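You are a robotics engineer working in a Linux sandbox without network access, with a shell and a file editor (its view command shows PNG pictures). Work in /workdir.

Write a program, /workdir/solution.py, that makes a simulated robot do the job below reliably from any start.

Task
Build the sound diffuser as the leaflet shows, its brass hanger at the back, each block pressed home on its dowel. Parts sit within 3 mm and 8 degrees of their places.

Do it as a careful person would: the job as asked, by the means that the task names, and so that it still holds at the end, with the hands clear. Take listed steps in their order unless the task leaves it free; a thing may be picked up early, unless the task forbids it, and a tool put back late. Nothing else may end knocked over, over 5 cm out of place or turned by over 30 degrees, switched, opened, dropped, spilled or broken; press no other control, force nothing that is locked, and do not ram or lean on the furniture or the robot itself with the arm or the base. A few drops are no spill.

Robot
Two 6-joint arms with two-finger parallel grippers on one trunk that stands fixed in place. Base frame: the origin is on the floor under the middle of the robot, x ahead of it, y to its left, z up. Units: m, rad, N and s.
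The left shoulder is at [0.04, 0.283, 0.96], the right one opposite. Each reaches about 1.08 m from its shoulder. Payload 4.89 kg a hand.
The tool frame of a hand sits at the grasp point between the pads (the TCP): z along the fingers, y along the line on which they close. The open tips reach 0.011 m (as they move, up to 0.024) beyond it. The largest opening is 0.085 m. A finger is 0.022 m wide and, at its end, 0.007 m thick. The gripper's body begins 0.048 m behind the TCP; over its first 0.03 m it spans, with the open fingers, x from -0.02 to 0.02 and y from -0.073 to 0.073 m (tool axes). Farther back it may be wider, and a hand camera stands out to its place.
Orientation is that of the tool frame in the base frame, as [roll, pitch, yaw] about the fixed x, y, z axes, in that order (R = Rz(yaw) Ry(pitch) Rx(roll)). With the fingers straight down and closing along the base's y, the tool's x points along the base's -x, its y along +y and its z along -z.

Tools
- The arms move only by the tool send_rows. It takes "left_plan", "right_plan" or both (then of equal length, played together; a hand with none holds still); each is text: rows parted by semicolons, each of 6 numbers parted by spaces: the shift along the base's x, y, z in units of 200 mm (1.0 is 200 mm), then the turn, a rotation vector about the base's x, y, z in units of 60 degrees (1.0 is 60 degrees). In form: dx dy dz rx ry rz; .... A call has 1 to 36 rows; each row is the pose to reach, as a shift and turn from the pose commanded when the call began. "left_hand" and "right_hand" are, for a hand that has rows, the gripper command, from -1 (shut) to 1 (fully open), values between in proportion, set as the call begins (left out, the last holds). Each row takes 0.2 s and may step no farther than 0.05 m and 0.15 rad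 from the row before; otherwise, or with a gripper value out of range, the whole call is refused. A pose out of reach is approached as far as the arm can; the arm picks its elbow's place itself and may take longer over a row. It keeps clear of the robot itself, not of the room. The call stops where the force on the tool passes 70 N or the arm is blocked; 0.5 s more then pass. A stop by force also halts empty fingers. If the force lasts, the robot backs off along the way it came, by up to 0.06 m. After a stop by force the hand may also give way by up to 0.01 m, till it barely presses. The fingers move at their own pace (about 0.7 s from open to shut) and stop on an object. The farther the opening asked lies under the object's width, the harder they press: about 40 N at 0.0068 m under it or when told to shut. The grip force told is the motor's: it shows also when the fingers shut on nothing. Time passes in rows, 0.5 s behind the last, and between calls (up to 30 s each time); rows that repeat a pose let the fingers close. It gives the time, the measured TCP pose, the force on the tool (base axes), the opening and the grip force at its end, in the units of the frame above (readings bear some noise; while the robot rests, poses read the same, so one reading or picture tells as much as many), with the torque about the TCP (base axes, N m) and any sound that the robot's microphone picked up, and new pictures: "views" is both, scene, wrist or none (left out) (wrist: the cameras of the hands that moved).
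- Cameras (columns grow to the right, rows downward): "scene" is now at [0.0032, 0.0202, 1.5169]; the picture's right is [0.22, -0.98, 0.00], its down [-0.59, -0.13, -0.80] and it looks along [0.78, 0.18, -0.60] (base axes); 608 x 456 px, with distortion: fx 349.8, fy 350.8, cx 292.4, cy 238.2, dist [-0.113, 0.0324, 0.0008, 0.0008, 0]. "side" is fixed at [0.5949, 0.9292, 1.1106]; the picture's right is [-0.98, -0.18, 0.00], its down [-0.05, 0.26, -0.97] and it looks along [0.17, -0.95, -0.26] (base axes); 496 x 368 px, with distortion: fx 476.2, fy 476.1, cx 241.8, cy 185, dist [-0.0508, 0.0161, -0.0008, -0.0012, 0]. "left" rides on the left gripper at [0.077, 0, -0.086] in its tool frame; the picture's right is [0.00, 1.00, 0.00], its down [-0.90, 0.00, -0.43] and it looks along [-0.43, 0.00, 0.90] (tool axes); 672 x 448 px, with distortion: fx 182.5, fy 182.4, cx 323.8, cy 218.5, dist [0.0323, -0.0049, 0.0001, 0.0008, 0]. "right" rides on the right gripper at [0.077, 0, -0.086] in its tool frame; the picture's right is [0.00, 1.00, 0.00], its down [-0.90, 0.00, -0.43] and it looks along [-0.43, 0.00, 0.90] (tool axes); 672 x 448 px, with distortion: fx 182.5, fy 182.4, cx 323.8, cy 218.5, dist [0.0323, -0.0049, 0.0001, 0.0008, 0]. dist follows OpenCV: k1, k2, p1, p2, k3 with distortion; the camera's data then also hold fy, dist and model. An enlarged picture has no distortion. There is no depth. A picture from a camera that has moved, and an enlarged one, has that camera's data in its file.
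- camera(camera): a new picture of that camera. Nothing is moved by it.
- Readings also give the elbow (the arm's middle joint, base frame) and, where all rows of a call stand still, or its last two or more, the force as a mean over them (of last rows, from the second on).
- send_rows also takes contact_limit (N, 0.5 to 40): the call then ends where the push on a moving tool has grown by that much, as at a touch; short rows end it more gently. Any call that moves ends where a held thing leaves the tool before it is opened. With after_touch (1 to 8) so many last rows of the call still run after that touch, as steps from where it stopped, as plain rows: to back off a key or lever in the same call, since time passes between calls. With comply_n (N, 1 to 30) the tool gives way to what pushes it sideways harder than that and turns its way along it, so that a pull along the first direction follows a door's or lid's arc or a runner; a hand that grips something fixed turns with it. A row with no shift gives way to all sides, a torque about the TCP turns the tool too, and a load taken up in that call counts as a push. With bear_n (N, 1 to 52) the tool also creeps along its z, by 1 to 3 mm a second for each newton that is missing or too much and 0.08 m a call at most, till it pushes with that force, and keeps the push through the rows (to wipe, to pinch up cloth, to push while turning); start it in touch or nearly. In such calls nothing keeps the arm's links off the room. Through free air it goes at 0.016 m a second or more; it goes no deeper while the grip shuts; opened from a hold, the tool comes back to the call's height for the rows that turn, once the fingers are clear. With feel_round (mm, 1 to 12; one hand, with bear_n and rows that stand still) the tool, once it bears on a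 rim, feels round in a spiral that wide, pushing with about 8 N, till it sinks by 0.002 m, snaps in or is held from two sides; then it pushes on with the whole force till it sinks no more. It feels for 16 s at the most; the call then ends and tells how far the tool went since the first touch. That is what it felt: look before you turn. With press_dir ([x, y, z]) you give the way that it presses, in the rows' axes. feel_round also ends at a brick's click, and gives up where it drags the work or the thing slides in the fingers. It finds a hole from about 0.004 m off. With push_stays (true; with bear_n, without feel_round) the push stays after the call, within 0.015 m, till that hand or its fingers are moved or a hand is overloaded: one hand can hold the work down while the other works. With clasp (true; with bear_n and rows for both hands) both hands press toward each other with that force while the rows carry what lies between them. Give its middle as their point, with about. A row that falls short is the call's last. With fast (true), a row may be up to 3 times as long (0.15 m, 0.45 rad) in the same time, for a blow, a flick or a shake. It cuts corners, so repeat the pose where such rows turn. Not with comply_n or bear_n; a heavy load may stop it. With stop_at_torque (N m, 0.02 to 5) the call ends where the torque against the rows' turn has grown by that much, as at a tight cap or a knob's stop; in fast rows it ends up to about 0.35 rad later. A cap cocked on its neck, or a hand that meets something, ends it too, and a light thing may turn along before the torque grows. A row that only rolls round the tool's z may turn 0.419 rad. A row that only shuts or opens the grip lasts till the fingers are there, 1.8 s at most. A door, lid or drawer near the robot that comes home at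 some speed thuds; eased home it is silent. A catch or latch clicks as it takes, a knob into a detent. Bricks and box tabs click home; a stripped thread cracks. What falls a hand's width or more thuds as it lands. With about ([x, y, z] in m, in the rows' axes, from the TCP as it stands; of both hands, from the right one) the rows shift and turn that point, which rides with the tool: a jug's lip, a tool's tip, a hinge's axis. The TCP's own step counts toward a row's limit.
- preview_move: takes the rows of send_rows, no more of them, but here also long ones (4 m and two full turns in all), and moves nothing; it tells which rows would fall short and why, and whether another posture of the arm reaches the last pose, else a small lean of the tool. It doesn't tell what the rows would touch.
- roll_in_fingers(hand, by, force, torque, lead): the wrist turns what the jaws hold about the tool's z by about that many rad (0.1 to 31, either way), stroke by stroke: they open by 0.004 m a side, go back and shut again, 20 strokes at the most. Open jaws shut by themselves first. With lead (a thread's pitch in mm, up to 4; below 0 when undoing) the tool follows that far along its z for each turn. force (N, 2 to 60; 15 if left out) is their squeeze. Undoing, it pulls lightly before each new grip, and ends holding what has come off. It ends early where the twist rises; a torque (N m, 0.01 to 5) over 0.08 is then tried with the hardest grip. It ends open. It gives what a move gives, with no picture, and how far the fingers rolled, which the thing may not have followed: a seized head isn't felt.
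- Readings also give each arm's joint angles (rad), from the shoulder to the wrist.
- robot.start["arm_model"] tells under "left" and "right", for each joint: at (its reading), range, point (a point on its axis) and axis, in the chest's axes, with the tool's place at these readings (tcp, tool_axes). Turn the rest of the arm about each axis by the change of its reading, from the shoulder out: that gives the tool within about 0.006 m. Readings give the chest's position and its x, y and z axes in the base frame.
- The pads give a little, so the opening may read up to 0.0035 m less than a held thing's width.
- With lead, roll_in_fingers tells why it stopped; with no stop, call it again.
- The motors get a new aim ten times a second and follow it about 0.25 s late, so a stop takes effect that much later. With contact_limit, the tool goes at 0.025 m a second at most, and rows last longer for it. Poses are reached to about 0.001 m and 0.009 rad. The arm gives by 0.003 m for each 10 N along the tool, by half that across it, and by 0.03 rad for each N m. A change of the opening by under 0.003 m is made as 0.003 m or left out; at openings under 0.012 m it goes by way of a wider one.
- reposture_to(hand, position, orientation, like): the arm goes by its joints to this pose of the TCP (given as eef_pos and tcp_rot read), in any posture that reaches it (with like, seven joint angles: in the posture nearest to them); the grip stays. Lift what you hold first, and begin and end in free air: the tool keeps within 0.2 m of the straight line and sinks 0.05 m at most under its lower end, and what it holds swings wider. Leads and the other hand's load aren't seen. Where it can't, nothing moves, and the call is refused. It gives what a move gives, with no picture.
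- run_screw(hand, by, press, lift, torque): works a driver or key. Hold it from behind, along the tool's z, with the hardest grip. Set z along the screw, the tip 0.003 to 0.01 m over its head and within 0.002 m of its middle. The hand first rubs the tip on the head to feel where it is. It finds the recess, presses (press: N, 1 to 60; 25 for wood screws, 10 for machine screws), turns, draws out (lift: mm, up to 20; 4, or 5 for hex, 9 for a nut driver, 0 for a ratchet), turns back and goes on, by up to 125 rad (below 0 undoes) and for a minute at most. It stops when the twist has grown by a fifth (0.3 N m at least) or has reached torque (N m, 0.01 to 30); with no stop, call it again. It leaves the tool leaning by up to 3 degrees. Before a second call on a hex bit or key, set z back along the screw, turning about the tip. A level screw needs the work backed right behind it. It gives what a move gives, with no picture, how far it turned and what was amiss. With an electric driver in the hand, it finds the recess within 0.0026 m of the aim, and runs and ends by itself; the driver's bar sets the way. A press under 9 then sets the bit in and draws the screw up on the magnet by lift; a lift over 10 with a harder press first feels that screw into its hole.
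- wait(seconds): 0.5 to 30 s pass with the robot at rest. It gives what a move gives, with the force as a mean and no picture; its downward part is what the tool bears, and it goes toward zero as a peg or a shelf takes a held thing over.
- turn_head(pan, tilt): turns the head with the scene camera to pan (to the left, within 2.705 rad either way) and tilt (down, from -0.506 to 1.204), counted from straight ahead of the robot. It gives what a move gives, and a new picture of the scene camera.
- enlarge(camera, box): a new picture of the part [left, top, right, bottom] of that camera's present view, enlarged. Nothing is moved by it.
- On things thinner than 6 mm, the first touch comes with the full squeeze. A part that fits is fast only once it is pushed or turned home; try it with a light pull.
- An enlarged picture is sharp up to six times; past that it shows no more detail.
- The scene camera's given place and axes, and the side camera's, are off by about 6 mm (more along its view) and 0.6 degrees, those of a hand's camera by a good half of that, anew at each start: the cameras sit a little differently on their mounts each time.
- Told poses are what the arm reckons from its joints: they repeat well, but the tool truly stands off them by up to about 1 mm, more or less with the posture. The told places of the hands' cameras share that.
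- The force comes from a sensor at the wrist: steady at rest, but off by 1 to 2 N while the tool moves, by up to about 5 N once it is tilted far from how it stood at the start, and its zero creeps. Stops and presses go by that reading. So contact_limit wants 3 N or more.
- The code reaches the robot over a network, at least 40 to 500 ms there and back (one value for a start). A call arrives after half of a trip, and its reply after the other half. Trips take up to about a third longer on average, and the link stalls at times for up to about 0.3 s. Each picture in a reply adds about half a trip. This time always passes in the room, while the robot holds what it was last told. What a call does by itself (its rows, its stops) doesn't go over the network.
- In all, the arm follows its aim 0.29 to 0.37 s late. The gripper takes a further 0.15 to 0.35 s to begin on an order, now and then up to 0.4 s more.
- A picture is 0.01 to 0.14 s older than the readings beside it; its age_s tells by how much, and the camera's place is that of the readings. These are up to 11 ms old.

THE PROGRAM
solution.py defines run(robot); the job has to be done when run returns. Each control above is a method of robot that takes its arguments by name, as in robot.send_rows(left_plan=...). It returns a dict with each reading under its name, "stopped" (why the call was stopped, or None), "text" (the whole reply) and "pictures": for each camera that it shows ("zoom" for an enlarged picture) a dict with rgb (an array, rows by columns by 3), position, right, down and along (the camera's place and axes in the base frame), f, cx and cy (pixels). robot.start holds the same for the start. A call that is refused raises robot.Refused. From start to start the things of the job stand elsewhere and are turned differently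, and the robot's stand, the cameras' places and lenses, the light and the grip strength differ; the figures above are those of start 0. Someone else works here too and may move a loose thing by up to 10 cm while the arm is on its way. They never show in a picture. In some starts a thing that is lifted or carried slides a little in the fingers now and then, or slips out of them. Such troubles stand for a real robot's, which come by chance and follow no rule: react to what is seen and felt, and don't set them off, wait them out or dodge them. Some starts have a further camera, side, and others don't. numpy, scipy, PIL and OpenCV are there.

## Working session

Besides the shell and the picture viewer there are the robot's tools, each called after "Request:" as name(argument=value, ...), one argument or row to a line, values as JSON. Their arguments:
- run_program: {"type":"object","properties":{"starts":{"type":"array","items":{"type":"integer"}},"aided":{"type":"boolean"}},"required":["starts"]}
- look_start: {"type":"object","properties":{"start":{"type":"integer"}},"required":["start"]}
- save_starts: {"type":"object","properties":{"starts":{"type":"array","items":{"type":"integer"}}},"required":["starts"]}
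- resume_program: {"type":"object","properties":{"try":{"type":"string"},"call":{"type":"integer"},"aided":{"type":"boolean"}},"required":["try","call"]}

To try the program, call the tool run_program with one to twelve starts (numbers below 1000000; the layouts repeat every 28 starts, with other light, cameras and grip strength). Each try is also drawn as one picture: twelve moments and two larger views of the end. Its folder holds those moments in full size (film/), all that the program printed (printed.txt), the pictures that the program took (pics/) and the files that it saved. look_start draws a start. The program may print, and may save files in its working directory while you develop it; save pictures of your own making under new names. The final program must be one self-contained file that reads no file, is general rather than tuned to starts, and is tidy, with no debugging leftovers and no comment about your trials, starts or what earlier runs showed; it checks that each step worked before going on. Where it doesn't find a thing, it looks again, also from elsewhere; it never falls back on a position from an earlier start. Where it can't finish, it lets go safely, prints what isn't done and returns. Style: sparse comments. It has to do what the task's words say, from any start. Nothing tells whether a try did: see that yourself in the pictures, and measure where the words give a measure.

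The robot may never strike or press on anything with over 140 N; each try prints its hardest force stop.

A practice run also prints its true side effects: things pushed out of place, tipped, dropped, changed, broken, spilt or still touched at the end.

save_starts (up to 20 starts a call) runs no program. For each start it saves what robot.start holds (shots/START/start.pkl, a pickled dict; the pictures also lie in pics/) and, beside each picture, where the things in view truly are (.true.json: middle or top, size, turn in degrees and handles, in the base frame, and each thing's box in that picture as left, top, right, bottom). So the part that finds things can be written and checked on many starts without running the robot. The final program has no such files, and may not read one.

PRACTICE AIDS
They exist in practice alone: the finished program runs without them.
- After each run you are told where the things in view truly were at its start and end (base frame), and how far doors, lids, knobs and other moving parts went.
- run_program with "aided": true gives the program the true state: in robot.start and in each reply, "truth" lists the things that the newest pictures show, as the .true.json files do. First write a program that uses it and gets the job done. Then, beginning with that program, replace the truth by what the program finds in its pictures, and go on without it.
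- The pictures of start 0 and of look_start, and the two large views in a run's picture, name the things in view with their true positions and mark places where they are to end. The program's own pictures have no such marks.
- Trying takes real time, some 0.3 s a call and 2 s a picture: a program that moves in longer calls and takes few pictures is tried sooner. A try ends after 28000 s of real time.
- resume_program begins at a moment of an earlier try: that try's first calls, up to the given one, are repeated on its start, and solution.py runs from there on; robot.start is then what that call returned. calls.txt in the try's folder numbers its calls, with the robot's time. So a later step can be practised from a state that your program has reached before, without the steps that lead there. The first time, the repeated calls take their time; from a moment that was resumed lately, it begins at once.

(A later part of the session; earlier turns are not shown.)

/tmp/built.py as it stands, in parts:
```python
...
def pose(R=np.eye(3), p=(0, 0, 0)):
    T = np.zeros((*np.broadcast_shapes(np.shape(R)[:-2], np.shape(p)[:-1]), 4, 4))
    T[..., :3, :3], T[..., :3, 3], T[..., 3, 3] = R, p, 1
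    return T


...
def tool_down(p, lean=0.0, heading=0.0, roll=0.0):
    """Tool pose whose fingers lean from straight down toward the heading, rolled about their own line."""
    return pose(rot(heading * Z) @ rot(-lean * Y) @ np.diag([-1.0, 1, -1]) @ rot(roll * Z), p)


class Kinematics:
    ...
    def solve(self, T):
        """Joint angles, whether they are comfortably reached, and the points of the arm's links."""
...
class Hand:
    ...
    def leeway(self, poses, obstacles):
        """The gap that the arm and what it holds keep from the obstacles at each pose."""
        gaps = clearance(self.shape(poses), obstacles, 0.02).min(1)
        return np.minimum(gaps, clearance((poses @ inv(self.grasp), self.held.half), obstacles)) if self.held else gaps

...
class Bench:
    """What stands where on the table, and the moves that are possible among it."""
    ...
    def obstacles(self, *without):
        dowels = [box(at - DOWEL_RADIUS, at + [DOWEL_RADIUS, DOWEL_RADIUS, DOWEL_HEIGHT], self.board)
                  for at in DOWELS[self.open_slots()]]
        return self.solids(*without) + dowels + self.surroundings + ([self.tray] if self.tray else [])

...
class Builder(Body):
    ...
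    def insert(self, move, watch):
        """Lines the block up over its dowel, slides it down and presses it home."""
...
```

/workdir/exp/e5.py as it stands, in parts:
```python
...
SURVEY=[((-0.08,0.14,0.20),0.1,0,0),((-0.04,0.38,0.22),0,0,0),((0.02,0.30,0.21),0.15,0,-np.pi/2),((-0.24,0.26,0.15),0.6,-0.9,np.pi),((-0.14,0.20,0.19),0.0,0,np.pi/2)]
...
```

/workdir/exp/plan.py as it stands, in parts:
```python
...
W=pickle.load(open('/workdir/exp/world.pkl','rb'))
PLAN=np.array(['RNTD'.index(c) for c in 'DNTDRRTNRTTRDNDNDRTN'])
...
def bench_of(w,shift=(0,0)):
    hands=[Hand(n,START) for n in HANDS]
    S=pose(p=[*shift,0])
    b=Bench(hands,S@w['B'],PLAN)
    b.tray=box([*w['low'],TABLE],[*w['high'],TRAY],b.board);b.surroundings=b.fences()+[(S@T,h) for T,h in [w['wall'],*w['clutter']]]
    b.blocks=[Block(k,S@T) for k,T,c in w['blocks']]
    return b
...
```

View /workdir/pics/m.png

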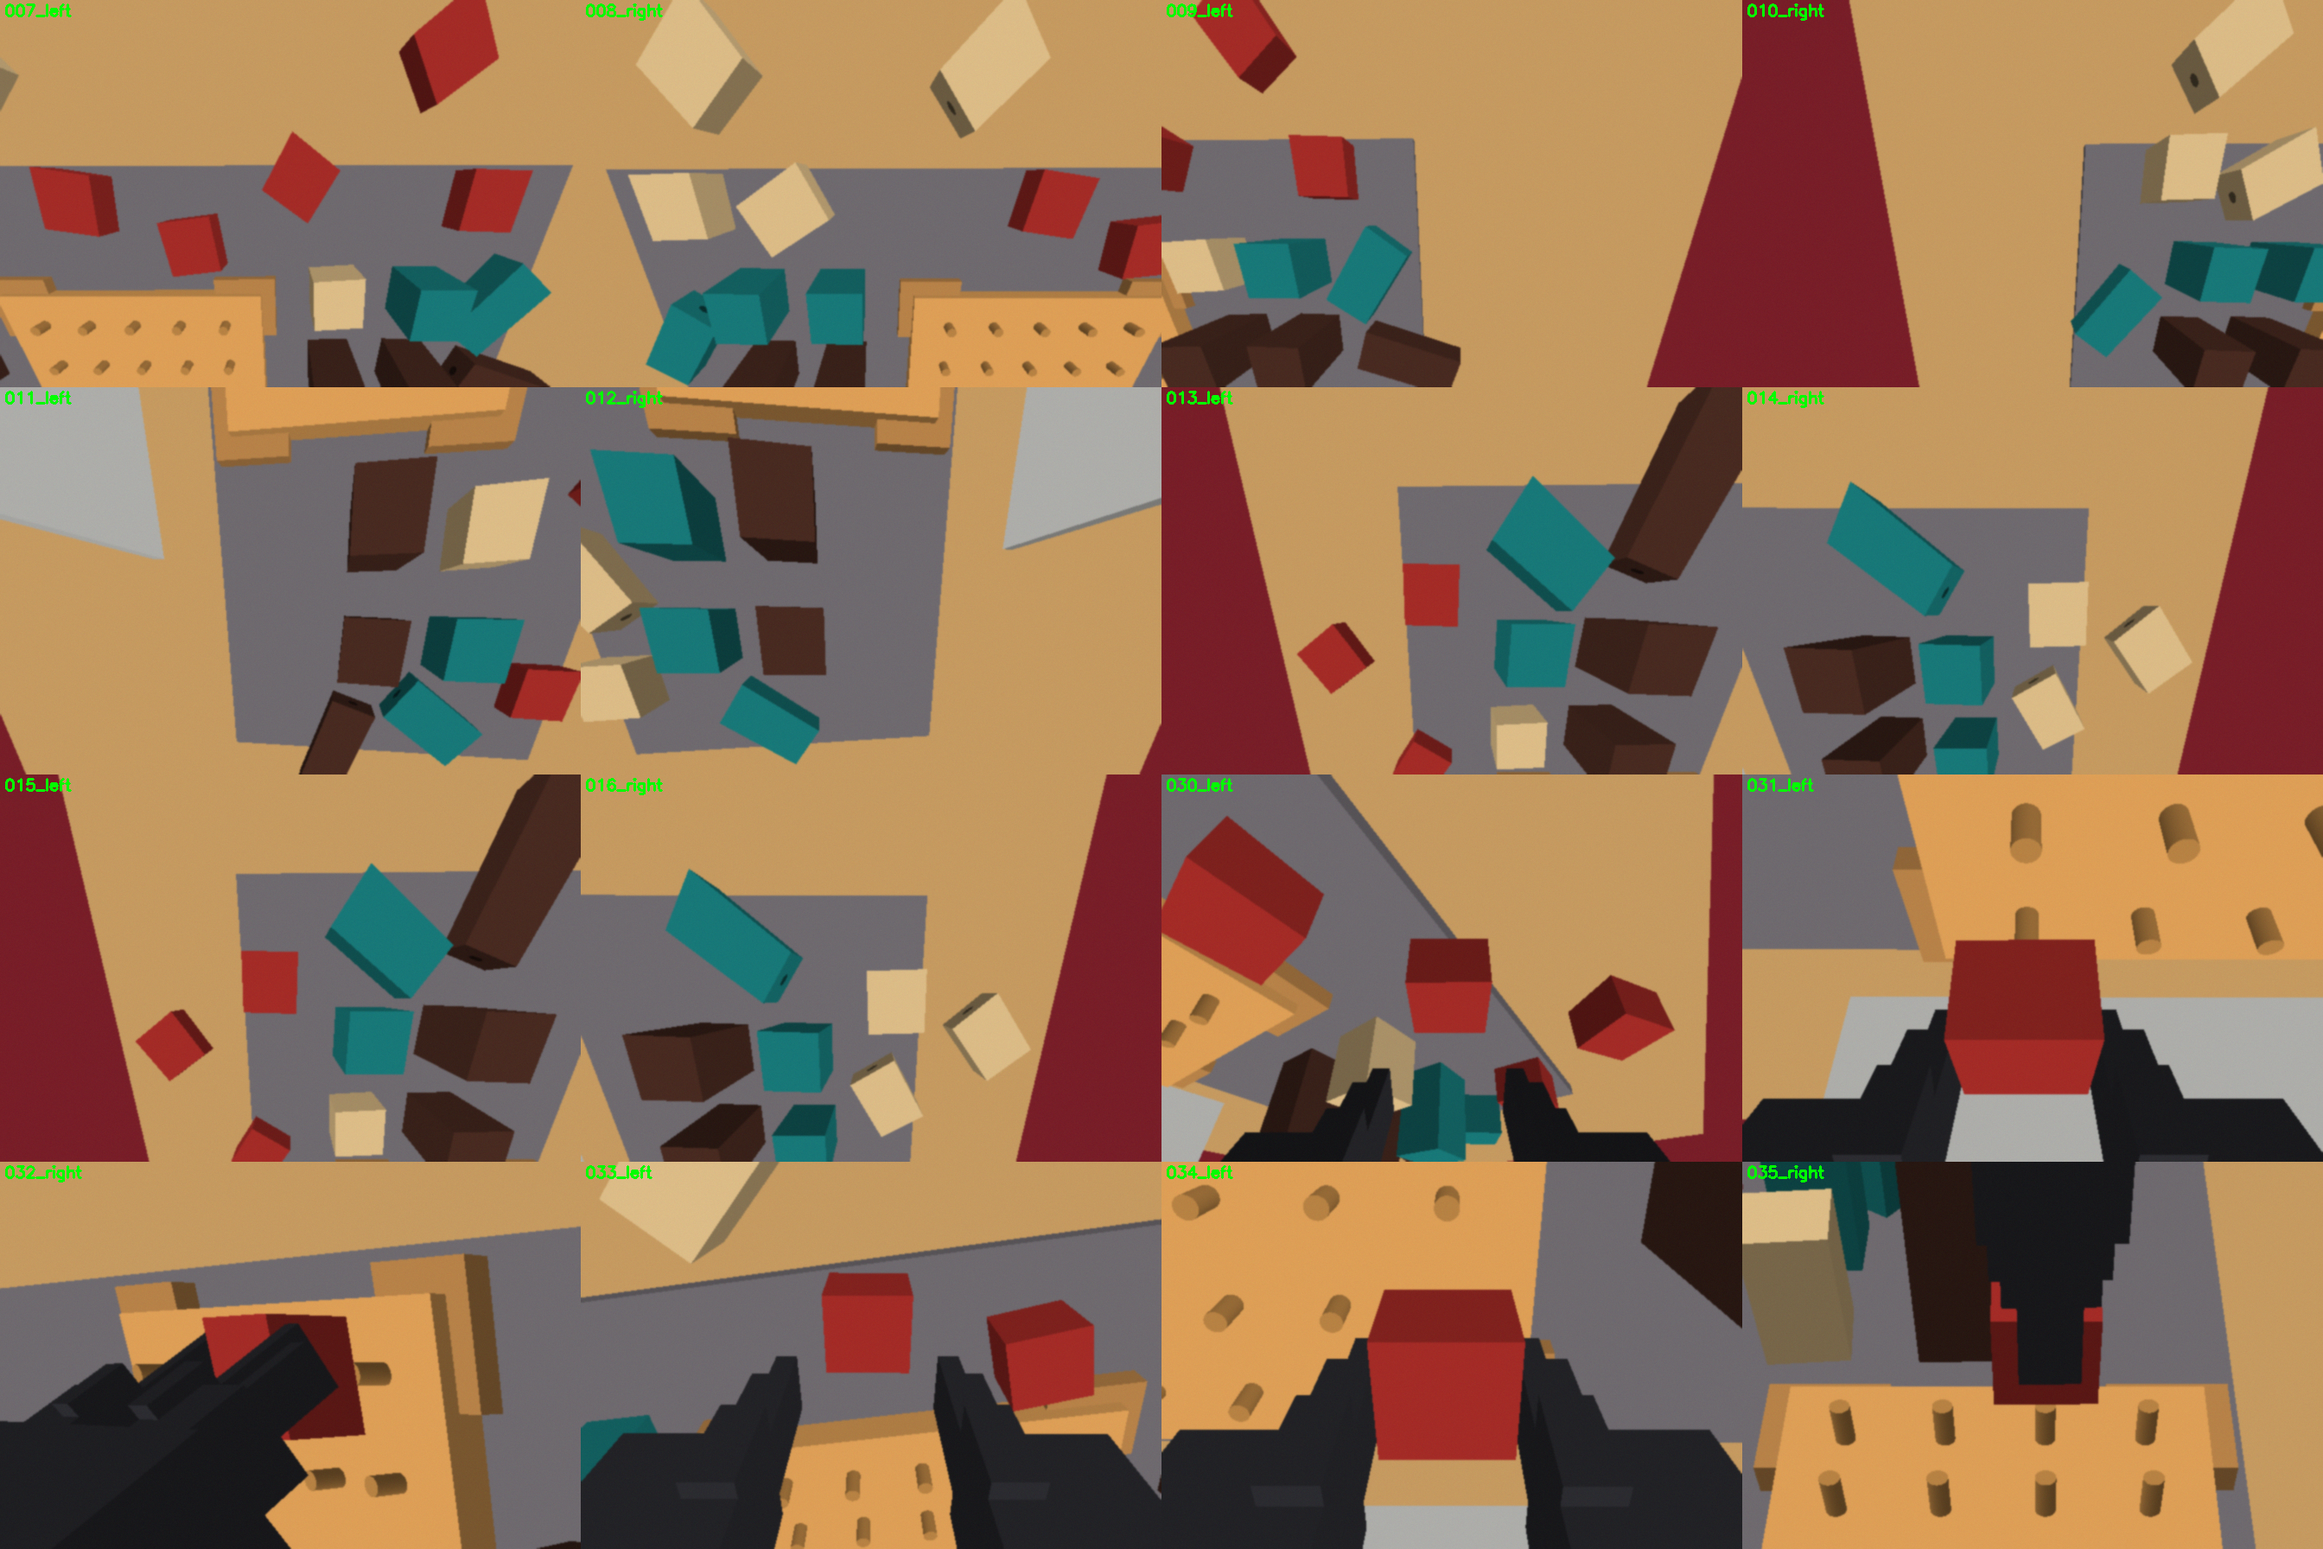

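```bash
cd /workdir; cp /tmp/cal.pkl exp/cal.pkl; cat > /tmp/t.py <<'EOF'
import sys;sys.path.insert(0,'/workdir/exp')
from plan import *
b=bench_of(W[0]);b=Bench(b.hands,b.board,PLAN)
place,lean,heading,roll=SURVEY[4]
for hand in b.hands:
    tool = b.board @ tool_down(np.array(place) * [1, hand.side, 1], lean, heading * hand.side, roll * hand.side)
    tools = pose(tool[:3, :3], tool[:3, 3] - np.outer(np.arange(0, 0.2, 0.01), X))
    print(hand.kin.solve(tools)[1],hand.kin.solve(tools)[0][0],hand.leeway(tools,b.obstacles()))
EOF
python3 /tmp/t.py
```

```text
[ True  True  True  True  True  True  True  True  True  True  True  True  True  True  True  True  True  True  True  True] [-0.2637  0.2942  2.1008  2.6598  1.0259  2.053 ] [-0.0038 -0.0034 -0.0031 -0.0027 -0.0023 -0.0019 -0.0015 -0.001  -0.0006 -0.0001  0.0004  0.001   0.0015  0.0027  0.0044  0.0061  0.008   0.01    0.012   0.0142]
[ True  True  True  True  True  True  True  True  True  True  True  True  True  True  True  True  True  True  True  True] [-0.0614  0.3417  2.0686  2.7829  1.0893  2.272 ] [-0.0015 -0.0083 -0.0128 -0.0127 -0.0125 -0.0124 -0.0123 -0.0122 -0.012  -0.0119 -0.0118 -0.0116 -0.0115 -0.0114 -0.0112 -0.0111 -0.0109 -0.0108 -0.0107 -0.0105]
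```

```bash
cd /workdir && ls -la . parts exp && wc -l parts/*.py
```

```text
.:
total 76
drwxr-xr-x  8 agent agent  4096 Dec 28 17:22 .
drwxr-xr-x 22 root  root   4096 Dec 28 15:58 ..
drwxr-xr-x  2 agent agent  4096 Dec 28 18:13 exp
-rw-r--r--  1 agent agent   434 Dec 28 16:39 mont.py
drwxr-xr-x  2 agent agent  4096 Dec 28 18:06 parts
drwxr-xr-x  2 agent agent  4096 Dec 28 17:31 pics
-rwxr-xr-x  1 agent agent   120 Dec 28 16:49 pr.sh
drwxr-xr-x 20 agent agent  4096 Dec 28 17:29 runs
-rw-r--r--  1 agent agent   386 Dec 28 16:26 sheet.py
-rw-r--r--  1 agent agent   816 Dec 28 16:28 sheet2.py
drwxr-xr-x 30 agent agent  4096 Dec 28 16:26 shots
-rw-r--r--  1 agent agent 23720 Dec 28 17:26 solution.py
drwxr-xr-x  3 agent agent  4096 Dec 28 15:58 start0

exp:
total 160
drwxr-xr-x 2 agent agent  4096 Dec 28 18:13 .
drwxr-xr-x 8 agent agent  4096 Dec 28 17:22 ..
-rw-r--r-- 1 agent agent  1228 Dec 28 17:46 bench.py
-rw-r--r-- 1 agent agent  5371 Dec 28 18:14 cal.pkl
-rw-r--r-- 1 agent agent  1131 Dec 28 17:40 cal.py
-rw-r--r-- 1 agent agent 29175 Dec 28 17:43 det.pkl
-rw-r--r-- 1 agent agent  1356 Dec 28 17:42 det.py
-rw-r--r-- 1 agent agent  1089 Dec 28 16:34 e1.py
-rw-r--r-- 1 agent agent  1520 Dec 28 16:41 e2.py
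-rw-r--r-- 1 agent agent  1607 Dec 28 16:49 e3.py
-rw-r--r-- 1 agent agent   699 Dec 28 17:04 e4.py
-rw-r--r-- 1 agent agent  1527 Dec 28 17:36 e5.py
-rw-r--r-- 1 agent agent  2145 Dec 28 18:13 ld.py
-rw-r--r-- 1 agent agent 14242 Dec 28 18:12 mock.py
-rw-r--r-- 1 agent agent  1825 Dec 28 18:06 plan.py
-rw-r--r-- 1 agent agent  1338 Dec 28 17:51 plot.py
-rw-r--r-- 1 agent agent  1046 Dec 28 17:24 t.py
-rw-r--r-- 1 agent agent   846 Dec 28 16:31 t_kin.py
-rw-r--r-- 1 agent agent  1213 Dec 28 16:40 ut.py
-rw-r--r-- 1 agent agent 38396 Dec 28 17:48 world.pkl

parts:
total 112
drwxr-xr-x 2 agent agent  4096 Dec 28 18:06 .
drwxr-xr-x 8 agent agent  4096 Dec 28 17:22 ..
-rw-r--r-- 1 agent agent  5507 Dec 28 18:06 a_base.py
-rw-r--r-- 1 agent agent  8996 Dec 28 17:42 b_view.py
-rw-r--r-- 1 agent agent 12668 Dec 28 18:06 c_robot.py
-rw-r--r-- 1 agent agent  5182 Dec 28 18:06 d_board.py
-rw-r--r-- 1 agent agent 11496 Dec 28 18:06 e_blocks.py
-rw-r--r-- 1 agent agent  5368 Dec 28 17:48 f_bench.py
-rw-r--r-- 1 agent agent 15436 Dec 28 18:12 g_plan.py
-rw-r--r-- 1 agent agent 17908 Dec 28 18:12 h_build.py
-rw-r--r-- 1 agent agent  1802 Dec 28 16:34 x_exp.py
  139 parts/a_base.py
  170 parts/b_view.py
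  250 parts/c_robot.py
   99 parts/d_board.py
  212 parts/e_blocks.py
  100 parts/f_bench.py
  267 parts/g_plan.py
  362 parts/h_build.py
   41 parts/x_exp.py
 1640 total
```

```bash
cd /workdir && cat parts/a_base.py parts/b_view.py parts/c_robot.py
```

```text
"""Builds the sound diffuser: reads the leaflet, finds the blocks, stands them up and presses them on."""
import collections
import copy
import functools
import itertools

import cv2
import numpy as np
from scipy.optimize import least_squares, linear_sum_assignment
from scipy.spatial.transform import Rotation

X, Y, Z = np.eye(3)
HANDS = ("left", "right")


def unit(v):
    v = np.asarray(v, float)
    return v / np.maximum(np.linalg.norm(v, axis=-1, keepdims=True), 1e-12)


def dot(a, b):
    return np.sum(a * b, axis=-1)


def rot(vector):
    return Rotation.from_rotvec(vector).as_matrix()


def rotvec(matrix):
    return Rotation.from_matrix(matrix).as_rotvec()


def pose(R=np.eye(3), p=(0, 0, 0)):
    T = np.zeros((*np.broadcast_shapes(np.shape(R)[:-2], np.shape(p)[:-1]), 4, 4))
    T[..., :3, :3], T[..., :3, 3], T[..., 3, 3] = R, p, 1
    return T


def inv(T):
    return np.linalg.inv(T)


def apply(T, points):
    return np.asarray(points) @ T[:3, :3].T + T[:3, 3]


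def shifted(T, shift):
    T = T.copy()
    T[..., :3, 3] += shift
    return T


def nudged(T, step):
    """T shifted by step[:3] and turned about its own origin by step[3:], both in the outer frame."""
    return pose(rot(step[3:6]) @ T[:3, :3], T[:3, 3] + step[:3])


def between(A, B, s):
    return pose(rot(s * rotvec(B[:3, :3] @ A[:3, :3].T)) @ A[:3, :3], (1 - s) * A[:3, 3] + s * B[:3, 3])


def gap(A, B):
    return np.linalg.norm(A[:3, 3] - B[:3, 3]), np.linalg.norm(rotvec(B[:3, :3] @ A[:3, :3].T))


def angle_about(axis, a, b):
    return np.arctan2(dot(axis, np.cross(a, b)), dot(a, b) - dot(a, axis) * dot(b, axis))


def level(T):
    return pose(rot(angle_about(Z, X, T[:3, 0]) * Z), T[:3, 3])


def tool_down(p, lean=0.0, heading=0.0, roll=0.0):
    """Tool pose whose fingers lean from straight down toward the heading, rolled about their own line."""
    return pose(rot(heading * Z) @ rot(-lean * Y) @ np.diag([-1.0, 1, -1]) @ rot(roll * Z), p)


class Kinematics:
    """Closed-form kinematics of one arm, in the posture that it starts in."""

    def __init__(self, model, chest):
        keep = [i for i, axis in enumerate(model["axis"]) if np.any(axis)]
        self.at = np.array(model["at"])[keep]
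        self.range = np.array(model["range"])[keep]
        self.axis = unit(np.array(model["axis"])[keep] @ chest[:3, :3].T)
        self.point = apply(chest, np.array(model["point"])[keep])
        axes = Rotation.from_matrix(np.array(model["tool_axes"]).T).as_matrix()
        self.tool = chest @ pose(axes, model["tcp"])
        z = self.tool[:3, 2]
        self.hand = (self.tool[:3, 3] - self.point[4]) @ z
        knuckle = self.tool[:3, 3] - self.hand * z
        self.normal = unit(self.axis[1] * np.sign(self.axis[1] @ Y) * [1, 1, 0])
        self.base = np.r_[self.point[0, :2], self.point[1, 2]]
        self.side = (knuckle - self.base) @ self.normal
        self.offset = (knuckle - self.point[4]) @ unit(np.cross(z, self.normal))
        flat = np.array([np.cross(self.normal, Z), Z])
        self.upper = np.linalg.norm(flat @ (self.point[2] - self.point[1]))
        self.fore = np.linalg.norm(flat @ (self.point[3] - self.point[2]))
        self.fore_side = (self.point[3] - self.base) @ self.normal
        self.sign = np.sign([self.axis[0] @ Z, *(self.axis[1:4] @ self.normal),
                             self.axis[4] @ np.cross(z, self.normal), self.axis[5] @ z])
        self.zero = self._angles(self.tool)[0]

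    def _angles(self, T):
        z, knuckle = T[..., :3, 2], T[..., :3, 3] - self.hand * T[..., :3, 2]
        d = knuckle - self.base
        swing = np.arctan2(d[..., 1], d[..., 0]) - np.arcsin(
            np.clip(self.side / np.hypot(d[..., 0], d[..., 1]), -1, 1))
        out = np.stack([np.cos(swing), np.sin(swing), 0 * swing], -1)
        normal = np.cross(Z, out)
        link = unit(np.cross(z, normal))
        wrist = knuckle - self.offset * link
        r, h = dot(wrist - self.base, out), (wrist - self.base)[..., 2]
        span = np.hypot(r, h)
        bend = np.arccos(np.clip((span ** 2 - self.upper ** 2 - self.fore ** 2) / (2 * self.upper * self.fore), -1, 1))
        lift = np.arctan2(r, h) - np.arctan2(self.fore * np.sin(bend), self.upper + self.fore * np.cos(bend))
        pitch = np.arctan2(dot(link, out), link[..., 2]) - lift - bend
        angles = np.stack([swing, lift, bend, pitch, angle_about(link, normal, z),
                           angle_about(z, link, T[..., :3, 0])], -1)
        elbow = self.base + self.upper * (np.sin(lift)[..., None] * out + np.cos(lift)[..., None] * Z)
        fore_end = wrist + (self.fore_side - self.side) * normal
        return angles, self.upper + self.fore - span, (elbow, fore_end, wrist, knuckle)

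    def solve(self, T):
        """Joint angles, whether they are comfortably reached, and the points of the arm's links."""
        angles, spare, links = self._angles(T)
        q = self.at + self.sign * (angles - self.zero)
        middle = self.range.mean(1)
        q = (q - middle + np.pi) % (2 * np.pi) - np.pi + middle
        inside = np.all((q > self.range[:, 0] + 0.08) & (q < self.range[:, 1] - 0.08), axis=-1)
        return q, inside & (spare > 0.012) & (np.abs(np.sin(angles[..., 4])) > 0.4), links

    def forward(self, q):
        T = np.tile(np.eye(4), (len(q), 1, 1))
        for axis, point, turn in zip(self.axis, self.point, (q - self.at).T):
            R = rot(turn[:, None] * axis)
            T = T @ pose(R, point - R @ point)
        return T @ self.tool


CORNERS = np.array(list(itertools.product((-1, 1), repeat=3)), float)


class View:
    """An undistorted picture with its camera's pose."""

    def __init__(self, picture, mount=np.eye(4), hidden=()):
        self.image = np.asarray(picture["rgb"], np.float32)
        axes = np.array([picture["right"], picture["down"], picture["along"]]).T
        self.told = pose(Rotation.from_matrix(axes).as_matrix(), picture["position"])
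        self.T = self.told @ mount
        self.f = picture["f"]
        self.centre = np.array([picture["cx"], picture["cy"]])
        self.hidden = list(hidden)

    @property
    def eye(self):
        return self.T[:3, 3]

    def project(self, points):
        q = (points - self.eye) @ self.T[:3, :3]
        return self.centre + self.f * q[..., :2] / np.maximum(q[..., 2:], 1e-3)

    def inside(self, uv, margin=2):
        h, w = self.image.shape[:2]
        return np.all((uv > margin) & (uv < [w - 1 - margin, h - 1 - margin]), axis=-1)

    def sample(self, uv, image=None):
        image = self.image if image is None else image
        flat = np.clip(uv, -9, 9999).reshape(-1, 2).astype(np.float32)
        grid = np.vstack([flat, np.zeros((1024 - len(flat) % 1024, 2), np.float32)]).reshape(-1, 1024, 2)
        out = cv2.remap(image, grid, None, cv2.INTER_LINEAR, borderMode=cv2.BORDER_REPLICATE)
        return out.reshape(-1, *image.shape[2:])[:len(flat)].reshape(*uv.shape[:-1], *image.shape[2:])

    def sees(self, points, boxes=()):
        """Which points lie in the picture with no box (pose, half size) in front of them."""
        seen = self.inside(self.project(points)).ravel()
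        rays = (points - self.eye).reshape(-1, 3)
        directions = unit(rays)
        for T, half in [*boxes, *self.hidden]:
            offset = T[:3, 3] - self.eye
            close = seen & (directions @ offset * np.abs(directions @ offset) > offset @ offset - half @ half)
            if close.any():
                start, ray = -offset @ T[:3, :3], rays[close] @ T[:3, :3] + 1e-12
                a, b = (-half - start) / ray, (half - start) / ray
                near, far = np.minimum(a, b).max(-1), np.maximum(a, b).min(-1)
                seen[close] = ~((near < far) & (far > 0) & (near < 0.995))
        return seen.reshape(points.shape[:-1])

    def tint(self):
        """How much each pixel looks like each kind of block."""
        r, g, b = np.moveaxis(np.log(cv2.GaussianBlur(self.image, (0, 0), 1) + 8), -1, 0)
        red, yellow = r - g, g - b

        def over(value, limit, soft=0.08):
            return np.clip((value - limit) / soft + 0.5, 0, 1)

        return np.stack([over(red, 0.66, 0.15),
                         over(red, 0.07) * over(0.5, red) * over(yellow, 0.14) * over(yellow, red - 0.06),
                         over(-0.25, red, 0.15),
                         over(red, 0.13) * over(0.72, red, 0.15) * over(red, yellow - 0.02) * over(4.9, g, 0.3)], -1)

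    def strokes(self):
        """Straight edges beside a block's colour: the rays to their ends, and the colours."""
        detector = cv2.createLineSegmentDetector(cv2.LSD_REFINE_STD, 0.8, 0.7, 1.2)
        found = [detector.detect(np.uint8(np.clip(np.log(self.image[..., c] / 25 + 1) * 105, 0, 255)))[0] for c in (0, 2)]
        ends = np.concatenate([f for f in found if f is not None] + [np.zeros((0, 1, 4))]).reshape(-1, 2, 2)
        ends = ends[np.linalg.norm(ends[:, 1] - ends[:, 0], axis=1) > 14]
        twin = np.linalg.norm(ends.mean(1)[:, None] - ends.mean(1), axis=-1) < 2
        ends = ends[~np.tril(twin, -1).any(1)]
        normal = unit(ends[:, 1] - ends[:, 0]) @ [[0, 3], [-3, 0]]
        along = np.einsum("sk,nkd->nsd", [[0.75, 0.25], [0.5, 0.5], [0.25, 0.75]], ends)
        tints = np.maximum(*(self.sample(along + side * normal[:, None], self.tint).mean(1) for side in (1, -1))) > 0.5
        rays = np.concatenate([(ends - self.centre) / self.f, np.ones((len(ends), 2, 1))], -1)
        return rays[tints.any(1)], tints[tints.any(1)]

    def grain(self):
        """The colour structure tensor: its trace and its two oriented parts."""
        down, right = np.gradient(cv2.GaussianBlur(np.log(self.image + 25), (0, 0), 0.7), axis=(0, 1))
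        xx, yy, xy = dot(right, right), dot(down, down), dot(right, down)
        return cv2.GaussianBlur(np.stack([xx + yy, xx - yy, 2 * xy], -1), (0, 0), 0.8)

    def edginess(self, points, directions):
        """How well the picture shows an edge of that direction at each point, from -1 to 1."""
        uv = self.project(points)
        along = unit(self.project(points + 0.001 * directions) - uv)
        grain = self.sample(uv, self.grain)
        u, v = along[..., 0], along[..., 1]
        return (grain[..., 1] * (v * v - u * u) - grain[..., 2] * 2 * u * v) / (grain[..., 0] + 0.0005)

    def profiles(self, segments, offsets):
        """Colour steps across each segment at the given pixel offsets, and the segments' normals."""
        a, b = self.project(segments[:, 0]), self.project(segments[:, 1])
        normal = unit(b - a) @ [[0, 1], [-1, 0]]
        along = a[:, None] + np.linspace(0.08, 0.92, 7)[:, None] * (b - a)[:, None]
        points = along[:, :, None] + offsets[:, None, :, None] * normal[:, None, None]
        colour = self.sample(points).mean(1)
        step = np.linalg.norm(colour[:, 2:] - colour[:, :-2], axis=-1)
        return step, colour[:, 1:-1].mean(-1), (a + b) / 2, normal

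    def find_edges(self, segments, reach):
        """For each segment the likeliest picture edge within reach (m): point, normal and contrast."""
        scale = self.f / ((segments.mean(1) - self.eye) @ self.T[:3, 2])
        grid = np.arange(-9, 10)
        spacing = np.maximum(reach * scale / 7, 0.6)
        step, light, middle, normal = self.profiles(segments, spacing[:, None] * grid)
        peak = (step[:, 1:-1] >= step[:, :-2]) & (step[:, 1:-1] >= step[:, 2:])
        contrast = step[:, 1:-1] / (light[:, 1:-1] + 30)
        k = np.argmax(peak * np.sqrt(contrast) * np.exp(-0.5 * (grid[2:-2] / 5.0) ** 2), axis=1)
        rows = np.arange(len(k))
        lo, top, hi = step[rows, k], step[rows, k + 1], step[rows, k + 2]
        offset = (grid[2:-2][k] + np.clip(0.5 * (hi - lo) / (2 * top - lo - hi + 1e-6), -0.5, 0.5)) * spacing
        return middle + offset[:, None] * normal, normal, contrast[rows, k] * peak[rows, k], scale


def box_segments(half, length=0.01):
    """Short pieces of a box's edges, with the normals of the two faces that meet at each."""
    segments, normals = [], []
    for axis in range(3):
        u, v = np.eye(3)[[(axis + 1) % 3, (axis + 2) % 3]]
        cuts = np.linspace(-half[axis] + 0.001, half[axis] - 0.001, max(2, round(2 * half[axis] / length)) + 1)
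        for su, sv in itertools.product((-1, 1), repeat=2):
            points = (su * u + sv * v) * half + cuts[:, None] * np.eye(3)[axis]
            segments.append(np.stack([points[:-1], points[1:]], 1))
            normals.append(np.tile([su * u, sv * v], (len(cuts) - 1, 1, 1)))
    return np.concatenate(segments), np.concatenate(normals)


def facing(segments, normals, eye):
    """How squarely each of a segment's two faces is turned to the eye."""
    return dot(normals, unit(eye - segments.mean(1))[:, None])


def fit_edges(sights, place, start, prior, reaches):
    """Finds the parameters that lay model segments on picture edges.

    sights(x) lists (view, model segments) that are visible, place(x, view, points) gives their pixels,
    and prior holds each parameter's spread. Returns the parameters, their covariance and the share of
    the segments that lie on an edge.
    """
    x, covariance, share = np.array(start, float), np.diag(np.square(prior)), 0.0
    for reach in reaches:
        found = []
        for view, local, world in sights(x):
            if len(local):
                found.append((view, local.mean(1), *view.find_edges(world, reach)))
        if not found:
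            break

        def misses(x):
            return np.concatenate([dot(place(x, v, p) - at, n) / s for v, p, at, n, _, s in found])

        contrast, scale = (np.concatenate([f[i] for f in found]) for i in (4, 5))
        noise = np.hypot(0.25 / scale, 0.00008)
        trust = np.clip(contrast / 0.08, 0, 1) ** 2 / noise ** 2
        width = np.maximum(0.3 * reach, 2 * noise)
        miss = misses(x)
        J = np.stack([(misses(x + 1e-5 * e) - miss) / 1e-5 for e in np.eye(len(x))], 1)
        for _ in range(4):
            weight = trust / (1 + (miss / width) ** 2) ** 2
            covariance = np.linalg.inv(J.T @ (J * weight[:, None]) + np.diag(np.power(prior, -2.0)))
            step = -covariance @ (J.T @ (weight * miss) + (x - start) / np.square(prior))
            x, miss = x + step, miss + J @ step
        share = np.mean(np.clip(contrast / 0.05, 0, 1) * (np.abs(miss) < np.maximum(3 * noise, 0.0005)))
    return x, covariance, share


CAMERA = pose(rot([-0.3487, -0.3487, 1.5427]), [0.077, 0, -0.086])
OPEN, ROOM = 0.048, 0.015


class Trouble(Exception):
    """A step didn't go as planned."""


def box(low, high, T=np.eye(4)):
    low, high = np.array(low, float), np.array(high, float)
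    return T @ pose(p=(low + high) / 2), np.abs(high - low) / 2


def fingertip(opening):
    """How far the finger tips stand beyond the TCP at this opening."""
    return np.sqrt(0.0575 ** 2 - (opening / 2 - 0.0057) ** 2) - 0.033


def tip_corners(tools, opening):
    corners = [[-0.011, 0, fingertip(opening)], [0.011, 0, fingertip(opening)]]
    return tools[..., None, :3, 3] + corners @ np.swapaxes(tools[..., :3, :3], -1, -2)


def raised(tools, height):
    """Tool poses lifted in the plane of the pads."""
    return shifted(tools, height * unit(Z - tools[..., 2:3, 1] * tools[..., :3, 1]))


def gripper_boxes(opening):
    """The hand in its tool frame: two pads first, then the rest of the fingers, the body and the camera."""
    w, tip = opening / 2, fingertip(opening)
    fingers = [([-0.011, w, tip - 0.038], [0.011, w + 0.007, tip]),
               ([-0.008, w + 0.006, tip - 0.045], [0.008, w + 0.014, tip - 0.006]),
               ([-0.0195, w, tip - 0.06], [0.0195, w + 0.011, tip - 0.037]),
               ([-0.015, w, tip - 0.075], [0.015, w + 0.033, tip - 0.042])]
    boxes = [box(np.multiply(a, [1, s, 1]), np.multiply(b, [1, s, 1])) for a, b in fingers for s in (1, -1)]
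    return boxes + [box([-0.02, -0.073, -0.1], [0.02, 0.073, -0.048]),
                    box([-0.038, -0.038, -0.29], [0.038, 0.038, -0.098]),
                    box([-0.055, -0.02, -0.12], [-0.03, 0.02, -0.08]),
                    box([-0.016, -0.016, -0.028], [0.016, 0.016, 0.001], CAMERA)]


def link_box(a, b, radius):
    along = unit(b - a)
    across = unit(np.cross(along, [0.02, 0.03, 1]))
    half = np.linalg.norm(b - a, axis=-1)[..., None] / 2 * X + radius
    return pose(np.stack([along, across, np.cross(along, across)], -1), (a + b) / 2), half


def clearance(boxes, obstacles, cap=0.03):
    """The least gap (up to cap) of each box, given as arrays of poses and half sizes, to the obstacles."""
    A, half = boxes[0].reshape(-1, 4, 4), np.broadcast_to(boxes[1], (*boxes[0].shape[:-2], 3)).reshape(-1, 3)
    gaps = np.full(len(A), cap)
    if len(obstacles) and len(A):
        B, other = (np.array(part) for part in zip(*obstacles))
        bounds = [dot(np.abs(T[:, :3, :3]), h[:, None]) for T, h in ((A, half), (B, other))]
        near = np.abs(A[:, None, :3, 3] - B[:, :3, 3]) < bounds[0][:, None] + bounds[1] + cap
        i, j = np.nonzero(near.all(-1))
        a, b = A[i, :3, :3].transpose(0, 2, 1), B[j, :3, :3].transpose(0, 2, 1)
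        axes = np.concatenate([a, b, unit(np.cross(a[:, :, None], b[:, None]).reshape(-1, 9, 3) + 1e-9)], 1)
        apart = (np.abs(dot(axes, (A[i, :3, 3] - B[j, :3, 3])[:, None]))
                 - dot(np.abs(axes @ A[i, :3, :3]), half[i, None]) - dot(np.abs(axes @ B[j, :3, :3]), other[j, None]))
        np.minimum.at(gaps, i, apart.max(1))
    return gaps.reshape(boxes[0].shape[:-2])


class Hand:
    def __init__(self, name, start):
        self.name = name
        self.side = 1 if name == "left" else -1
        self.kin = Kinematics(start["arm_model"][name], pose(np.array(start["chest axes"]).T, start["chest position"]))
        self.park = tool_down([0.76, 0.45 * self.side, 1.05])
        self.held, self.grasp = None, None
        self.read(start)
        self.aim = self.now

    def read(self, reply):
        turn = Rotation.from_euler("xyz", reply[self.name + "_tcp_rot"]).as_matrix()
        self.now = pose(turn, reply[self.name + "_eef_pos"])
        self.opening = reply[self.name + "_opening"]
        self.force = np.array(reply[self.name + "_force"])

    def shape(self, poses, opening=None):
        """Boxes of the hand at these poses and of its wrist and forearm."""
        local, half = (np.array(part) for part in zip(*gripper_boxes(self.opening if opening is None else opening)))
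        elbow, fore_end, wrist, knuckle = self.kin.solve(poses)[2]
        links = [link_box(wrist, knuckle, 0.046), link_box(fore_end, wrist, 0.048), link_box(elbow, fore_end, 0.042)]
        return (np.concatenate([poses[:, None] @ local, np.stack([T for T, _ in links], 1)], 1),
                np.concatenate([np.tile(half, (len(poses), 1, 1)), np.stack([h for _, h in links], 1)], 1))

    def boxes(self, at=None, margin=0.0):
        T, half = self.shape((self.now if at is None else at)[None])
        return list(zip(T[0], half[0] + margin))

    def leeway(self, poses, obstacles):
        """The gap that the arm and what it holds keep from the obstacles at each pose."""
        gaps = clearance(self.shape(poses), obstacles, 0.02).min(1)
        return np.minimum(gaps, clearance((poses @ inv(self.grasp), self.held.half), obstacles)) if self.held else gaps

    def swing(self, start, goal, rise=0.0):
        """Poses from start to goal with the joints turning evenly, arched up by about rise."""
        a, b = self.kin.solve(np.array([start, goal]))[0]
        s = np.linspace(0, 1, 8 + int(np.abs(b - a).max() / 0.03 + gap(start, goal)[0] / 0.01 + rise / 0.005))[:, None]
        arch = np.sqrt(np.clip(np.sin(np.pi * s), 0, 1)) * rise / 0.8 * self.kin.sign * [0, -1, 0, 1, 0, 0]
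        return self.kin.forward(a + s * (b - a) + arch)

    def route(self, goal, obstacles):
        """Rows that go up, across and down to the goal, no higher than leaves enough room."""
        if np.all(np.less(gap(self.aim, goal), (0.001, 0.01))):
            return [goal]
        columns = []
        for end in (self.aim, goal):
            column = np.array([raised(end, height) for height in np.arange(0, 0.2, 0.01)])
            column = column[:1 + np.argmin(np.r_[self.kin.solve(column[1:])[1], False])]
            gaps = np.minimum(self.leeway(column, obstacles), ROOM)
            columns.append(column[gaps.argmax():])
        best = (-np.inf, None)
        for lift, rise in ((0, 0), (0.03, 0), (0.03, 0.03), (0.06, 0.03), (0.06, 0.07), (0.1, 0.07), (0.13, 0.15)):
            level = min(column[0, 2, 3] for column in columns) + lift
            tops = [column[min(np.searchsorted(column[:, 2, 3], level), len(column) - 1)] for column in columns]
            path = self.swing(*tops, rise)
            gaps = self.leeway(path, obstacles)
            if gaps.min() > best[0]:
                best = (gaps.min(), [tops[0], *path[1:-1], tops[1]])
            if gaps.min() > min(ROOM, gaps[0], gaps[-1]) - 0.003:
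                break
        path = best[1]
        up = thin_out(self.aim, path[:1], 0.032) + path[:1] if gap(self.aim, path[0])[0] > 0.001 else []
        down = path[-1:] + thin_out(path[-1], [goal], 0.032) if gap(goal, path[-1])[0] > 0.001 else []
        return up + thin_out(path[0], path[1:]) + down


def thin_out(start, path, stride=0.047):
    """The fewest of a dense path's poses that keep every row within its limits."""
    rows, last = [start], start
    for T in path:
        distance, angle = gap(rows[-1], T)
        if (distance > stride or angle > 0.142) and last is not rows[-1]:
            rows.append(last)
            distance, angle = gap(last, T)
        if distance > stride or angle > 0.142:
            count, first = 1 + int(max(distance / stride, angle / 0.142)), rows[-1]
            rows += [between(first, T, (i + 1) / count) for i in range(count - 1)]
        last = T
    return rows[1:] + [last]


class Body:
    """The robot's two hands and its cameras."""

    def __init__(self, robot):
        self.robot = robot
        self.hands = [Hand(name, robot.start) for name in HANDS]
        self.raw = dict(robot.start["pictures"])
        self.mounts = {camera: np.eye(4) for camera in (None, *self.hands)}
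        self.heard = ""

    def other(self, hand):
        return self.hands[hand is self.hands[0]]

    def send(self, plans, grips=None, **options):
        """Plays rows of poses for each hand in plans; returns why it stopped early, or None."""
        count = max(len(rows) for rows in plans.values())
        orders = {hand.name + "_hand": float(np.clip(width / 0.0425 - 1, -1, 1)) for hand, width in (grips or {}).items()}
        for first in range(0, count, 36):
            for hand, rows in plans.items():
                part = np.array((rows + rows[-1:] * count)[first:min(first + 36, count)])
                shift = (part[:, :3, 3] - hand.aim[:3, 3]) / 0.2
                turn = rotvec(part[:, :3, :3] @ hand.aim[:3, :3].T) / (np.pi / 3)
                orders[hand.name + "_plan"] = ";".join(" ".join(f"{v:.5f}" for v in row) for row in np.hstack([shift, turn]))
                hand.aim = part[-1]
            reply = self.robot.send_rows(**orders, **options)
            self.heard += str(reply.get("heard", ""))
            for hand in self.hands:
                hand.read(reply)
            if reply["stopped"] or "bear_n" in options:
                for hand in plans:
                    hand.aim = hand.now
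                return reply["stopped"]
        return None

    def together(self, plans):
        """The plans, one of them delayed if need be so that the arms keep apart; None if no delay will do."""
        left, right = (hand.shape(np.array([hand.aim, *plans[hand]])) for hand in self.hands)
        counts = np.array([len(plans[hand]) for hand in self.hands])

        @functools.cache
        def apart(i, j):
            return clearance((left[0][i], left[1][i]), list(zip(right[0][j], right[1][j]))).min()

        need = min(0.025, apart(0, 0) - 0.003)
        for delays in ((0, 0), (0, 5), (5, 0), (0, counts[0]), (counts[1], 0)):
            if all(apart(*np.clip(step - np.array(delays), 0, counts)) > need for step in range(max(counts + delays) + 1)):
                return {hand: [hand.aim] * delay + plans[hand] for hand, delay in zip(self.hands, delays)}
        return None

    def travel(self, hand, goal, obstacles, aside=None):
        """Takes a hand to the goal through free air, and the other one to aside or else out of its way."""
        other = self.other(hand)
        rows = hand.route(goal, obstacles)
        for place in (other.aim if aside is None else aside, other.park):
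            plans = self.together({hand: rows, other: other.route(place, obstacles)})
            if plans:
                break
        else:
            raise Trouble("the arms are in each other's way")
        stopped = self.send(plans)
        if stopped:
            raise Trouble(f"a move was stopped ({stopped})")
        for each in self.hands:
            astray = np.any(np.greater(gap(each.aim, each.now), (0.0013, 0.013)))
            each.aim = between(each.aim, each.now, 1 if astray else 0.15)

    def move(self, hand, *goals, **options):
        """A straight move through the goals."""
        rows = [hand.aim]
        for goal in goals:
            rows += thin_out(rows[-1], [goal], 0.02)
        return self.send({hand: rows[1:]}, **options)

    def grip(self, hand, width):
        self.send({hand: [hand.aim]}, {hand: width})

    def turn_head(self, target):
        offset = target - self.raw["scene"]["position"]
        reply = self.robot.turn_head(pan=float(np.arctan2(offset[1], offset[0])),
                                     tilt=float(np.arctan2(-offset[2], np.hypot(*offset[:2]))))
        self.raw["scene"] = reply["pictures"]["scene"]

    def look(self, hand, points=None, frame=None):
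        """An enlarged picture by a hand's camera (the head's with no hand) of these points or of a frame."""
        name = hand.name if hand else "scene"
        raw = self.raw[name]
        size = np.array(raw["rgb"].shape[1::-1], float)
        if frame is None:
            q = apply(inv(hand.now @ CAMERA if hand else View(raw).T), points)
            q = np.clip(q[:, :2] / np.maximum(q[:, 2:], 0.02), -1.9, 1.9)
            square = dot(q, q)[:, None]
            uv = [raw["cx"], raw["cy"]] + raw["f"] * q * (1 + raw["dist"][0] * square + raw["dist"][1] * square ** 2)
            low, high = np.clip(uv.min(0), 0, size), np.clip(uv.max(0), 0, size)
            half = size / 2 * np.clip(((high - low + 8) / size).max(), 1 / 6, 1)
            middle = np.clip((low + high) / 2, half, size - half)
            frame = [*(middle - half), *(middle + half)]
        picture = self.robot.enlarge(camera=name, box=[int(round(v)) for v in frame])["pictures"]["zoom"]
        hidden = [part for each in self.hands for part in each.boxes(margin=0.0015)[:9 if each is hand else None]]
        view = View(picture, self.mounts[hand], hidden)
        view.hand = hand
        return view
```

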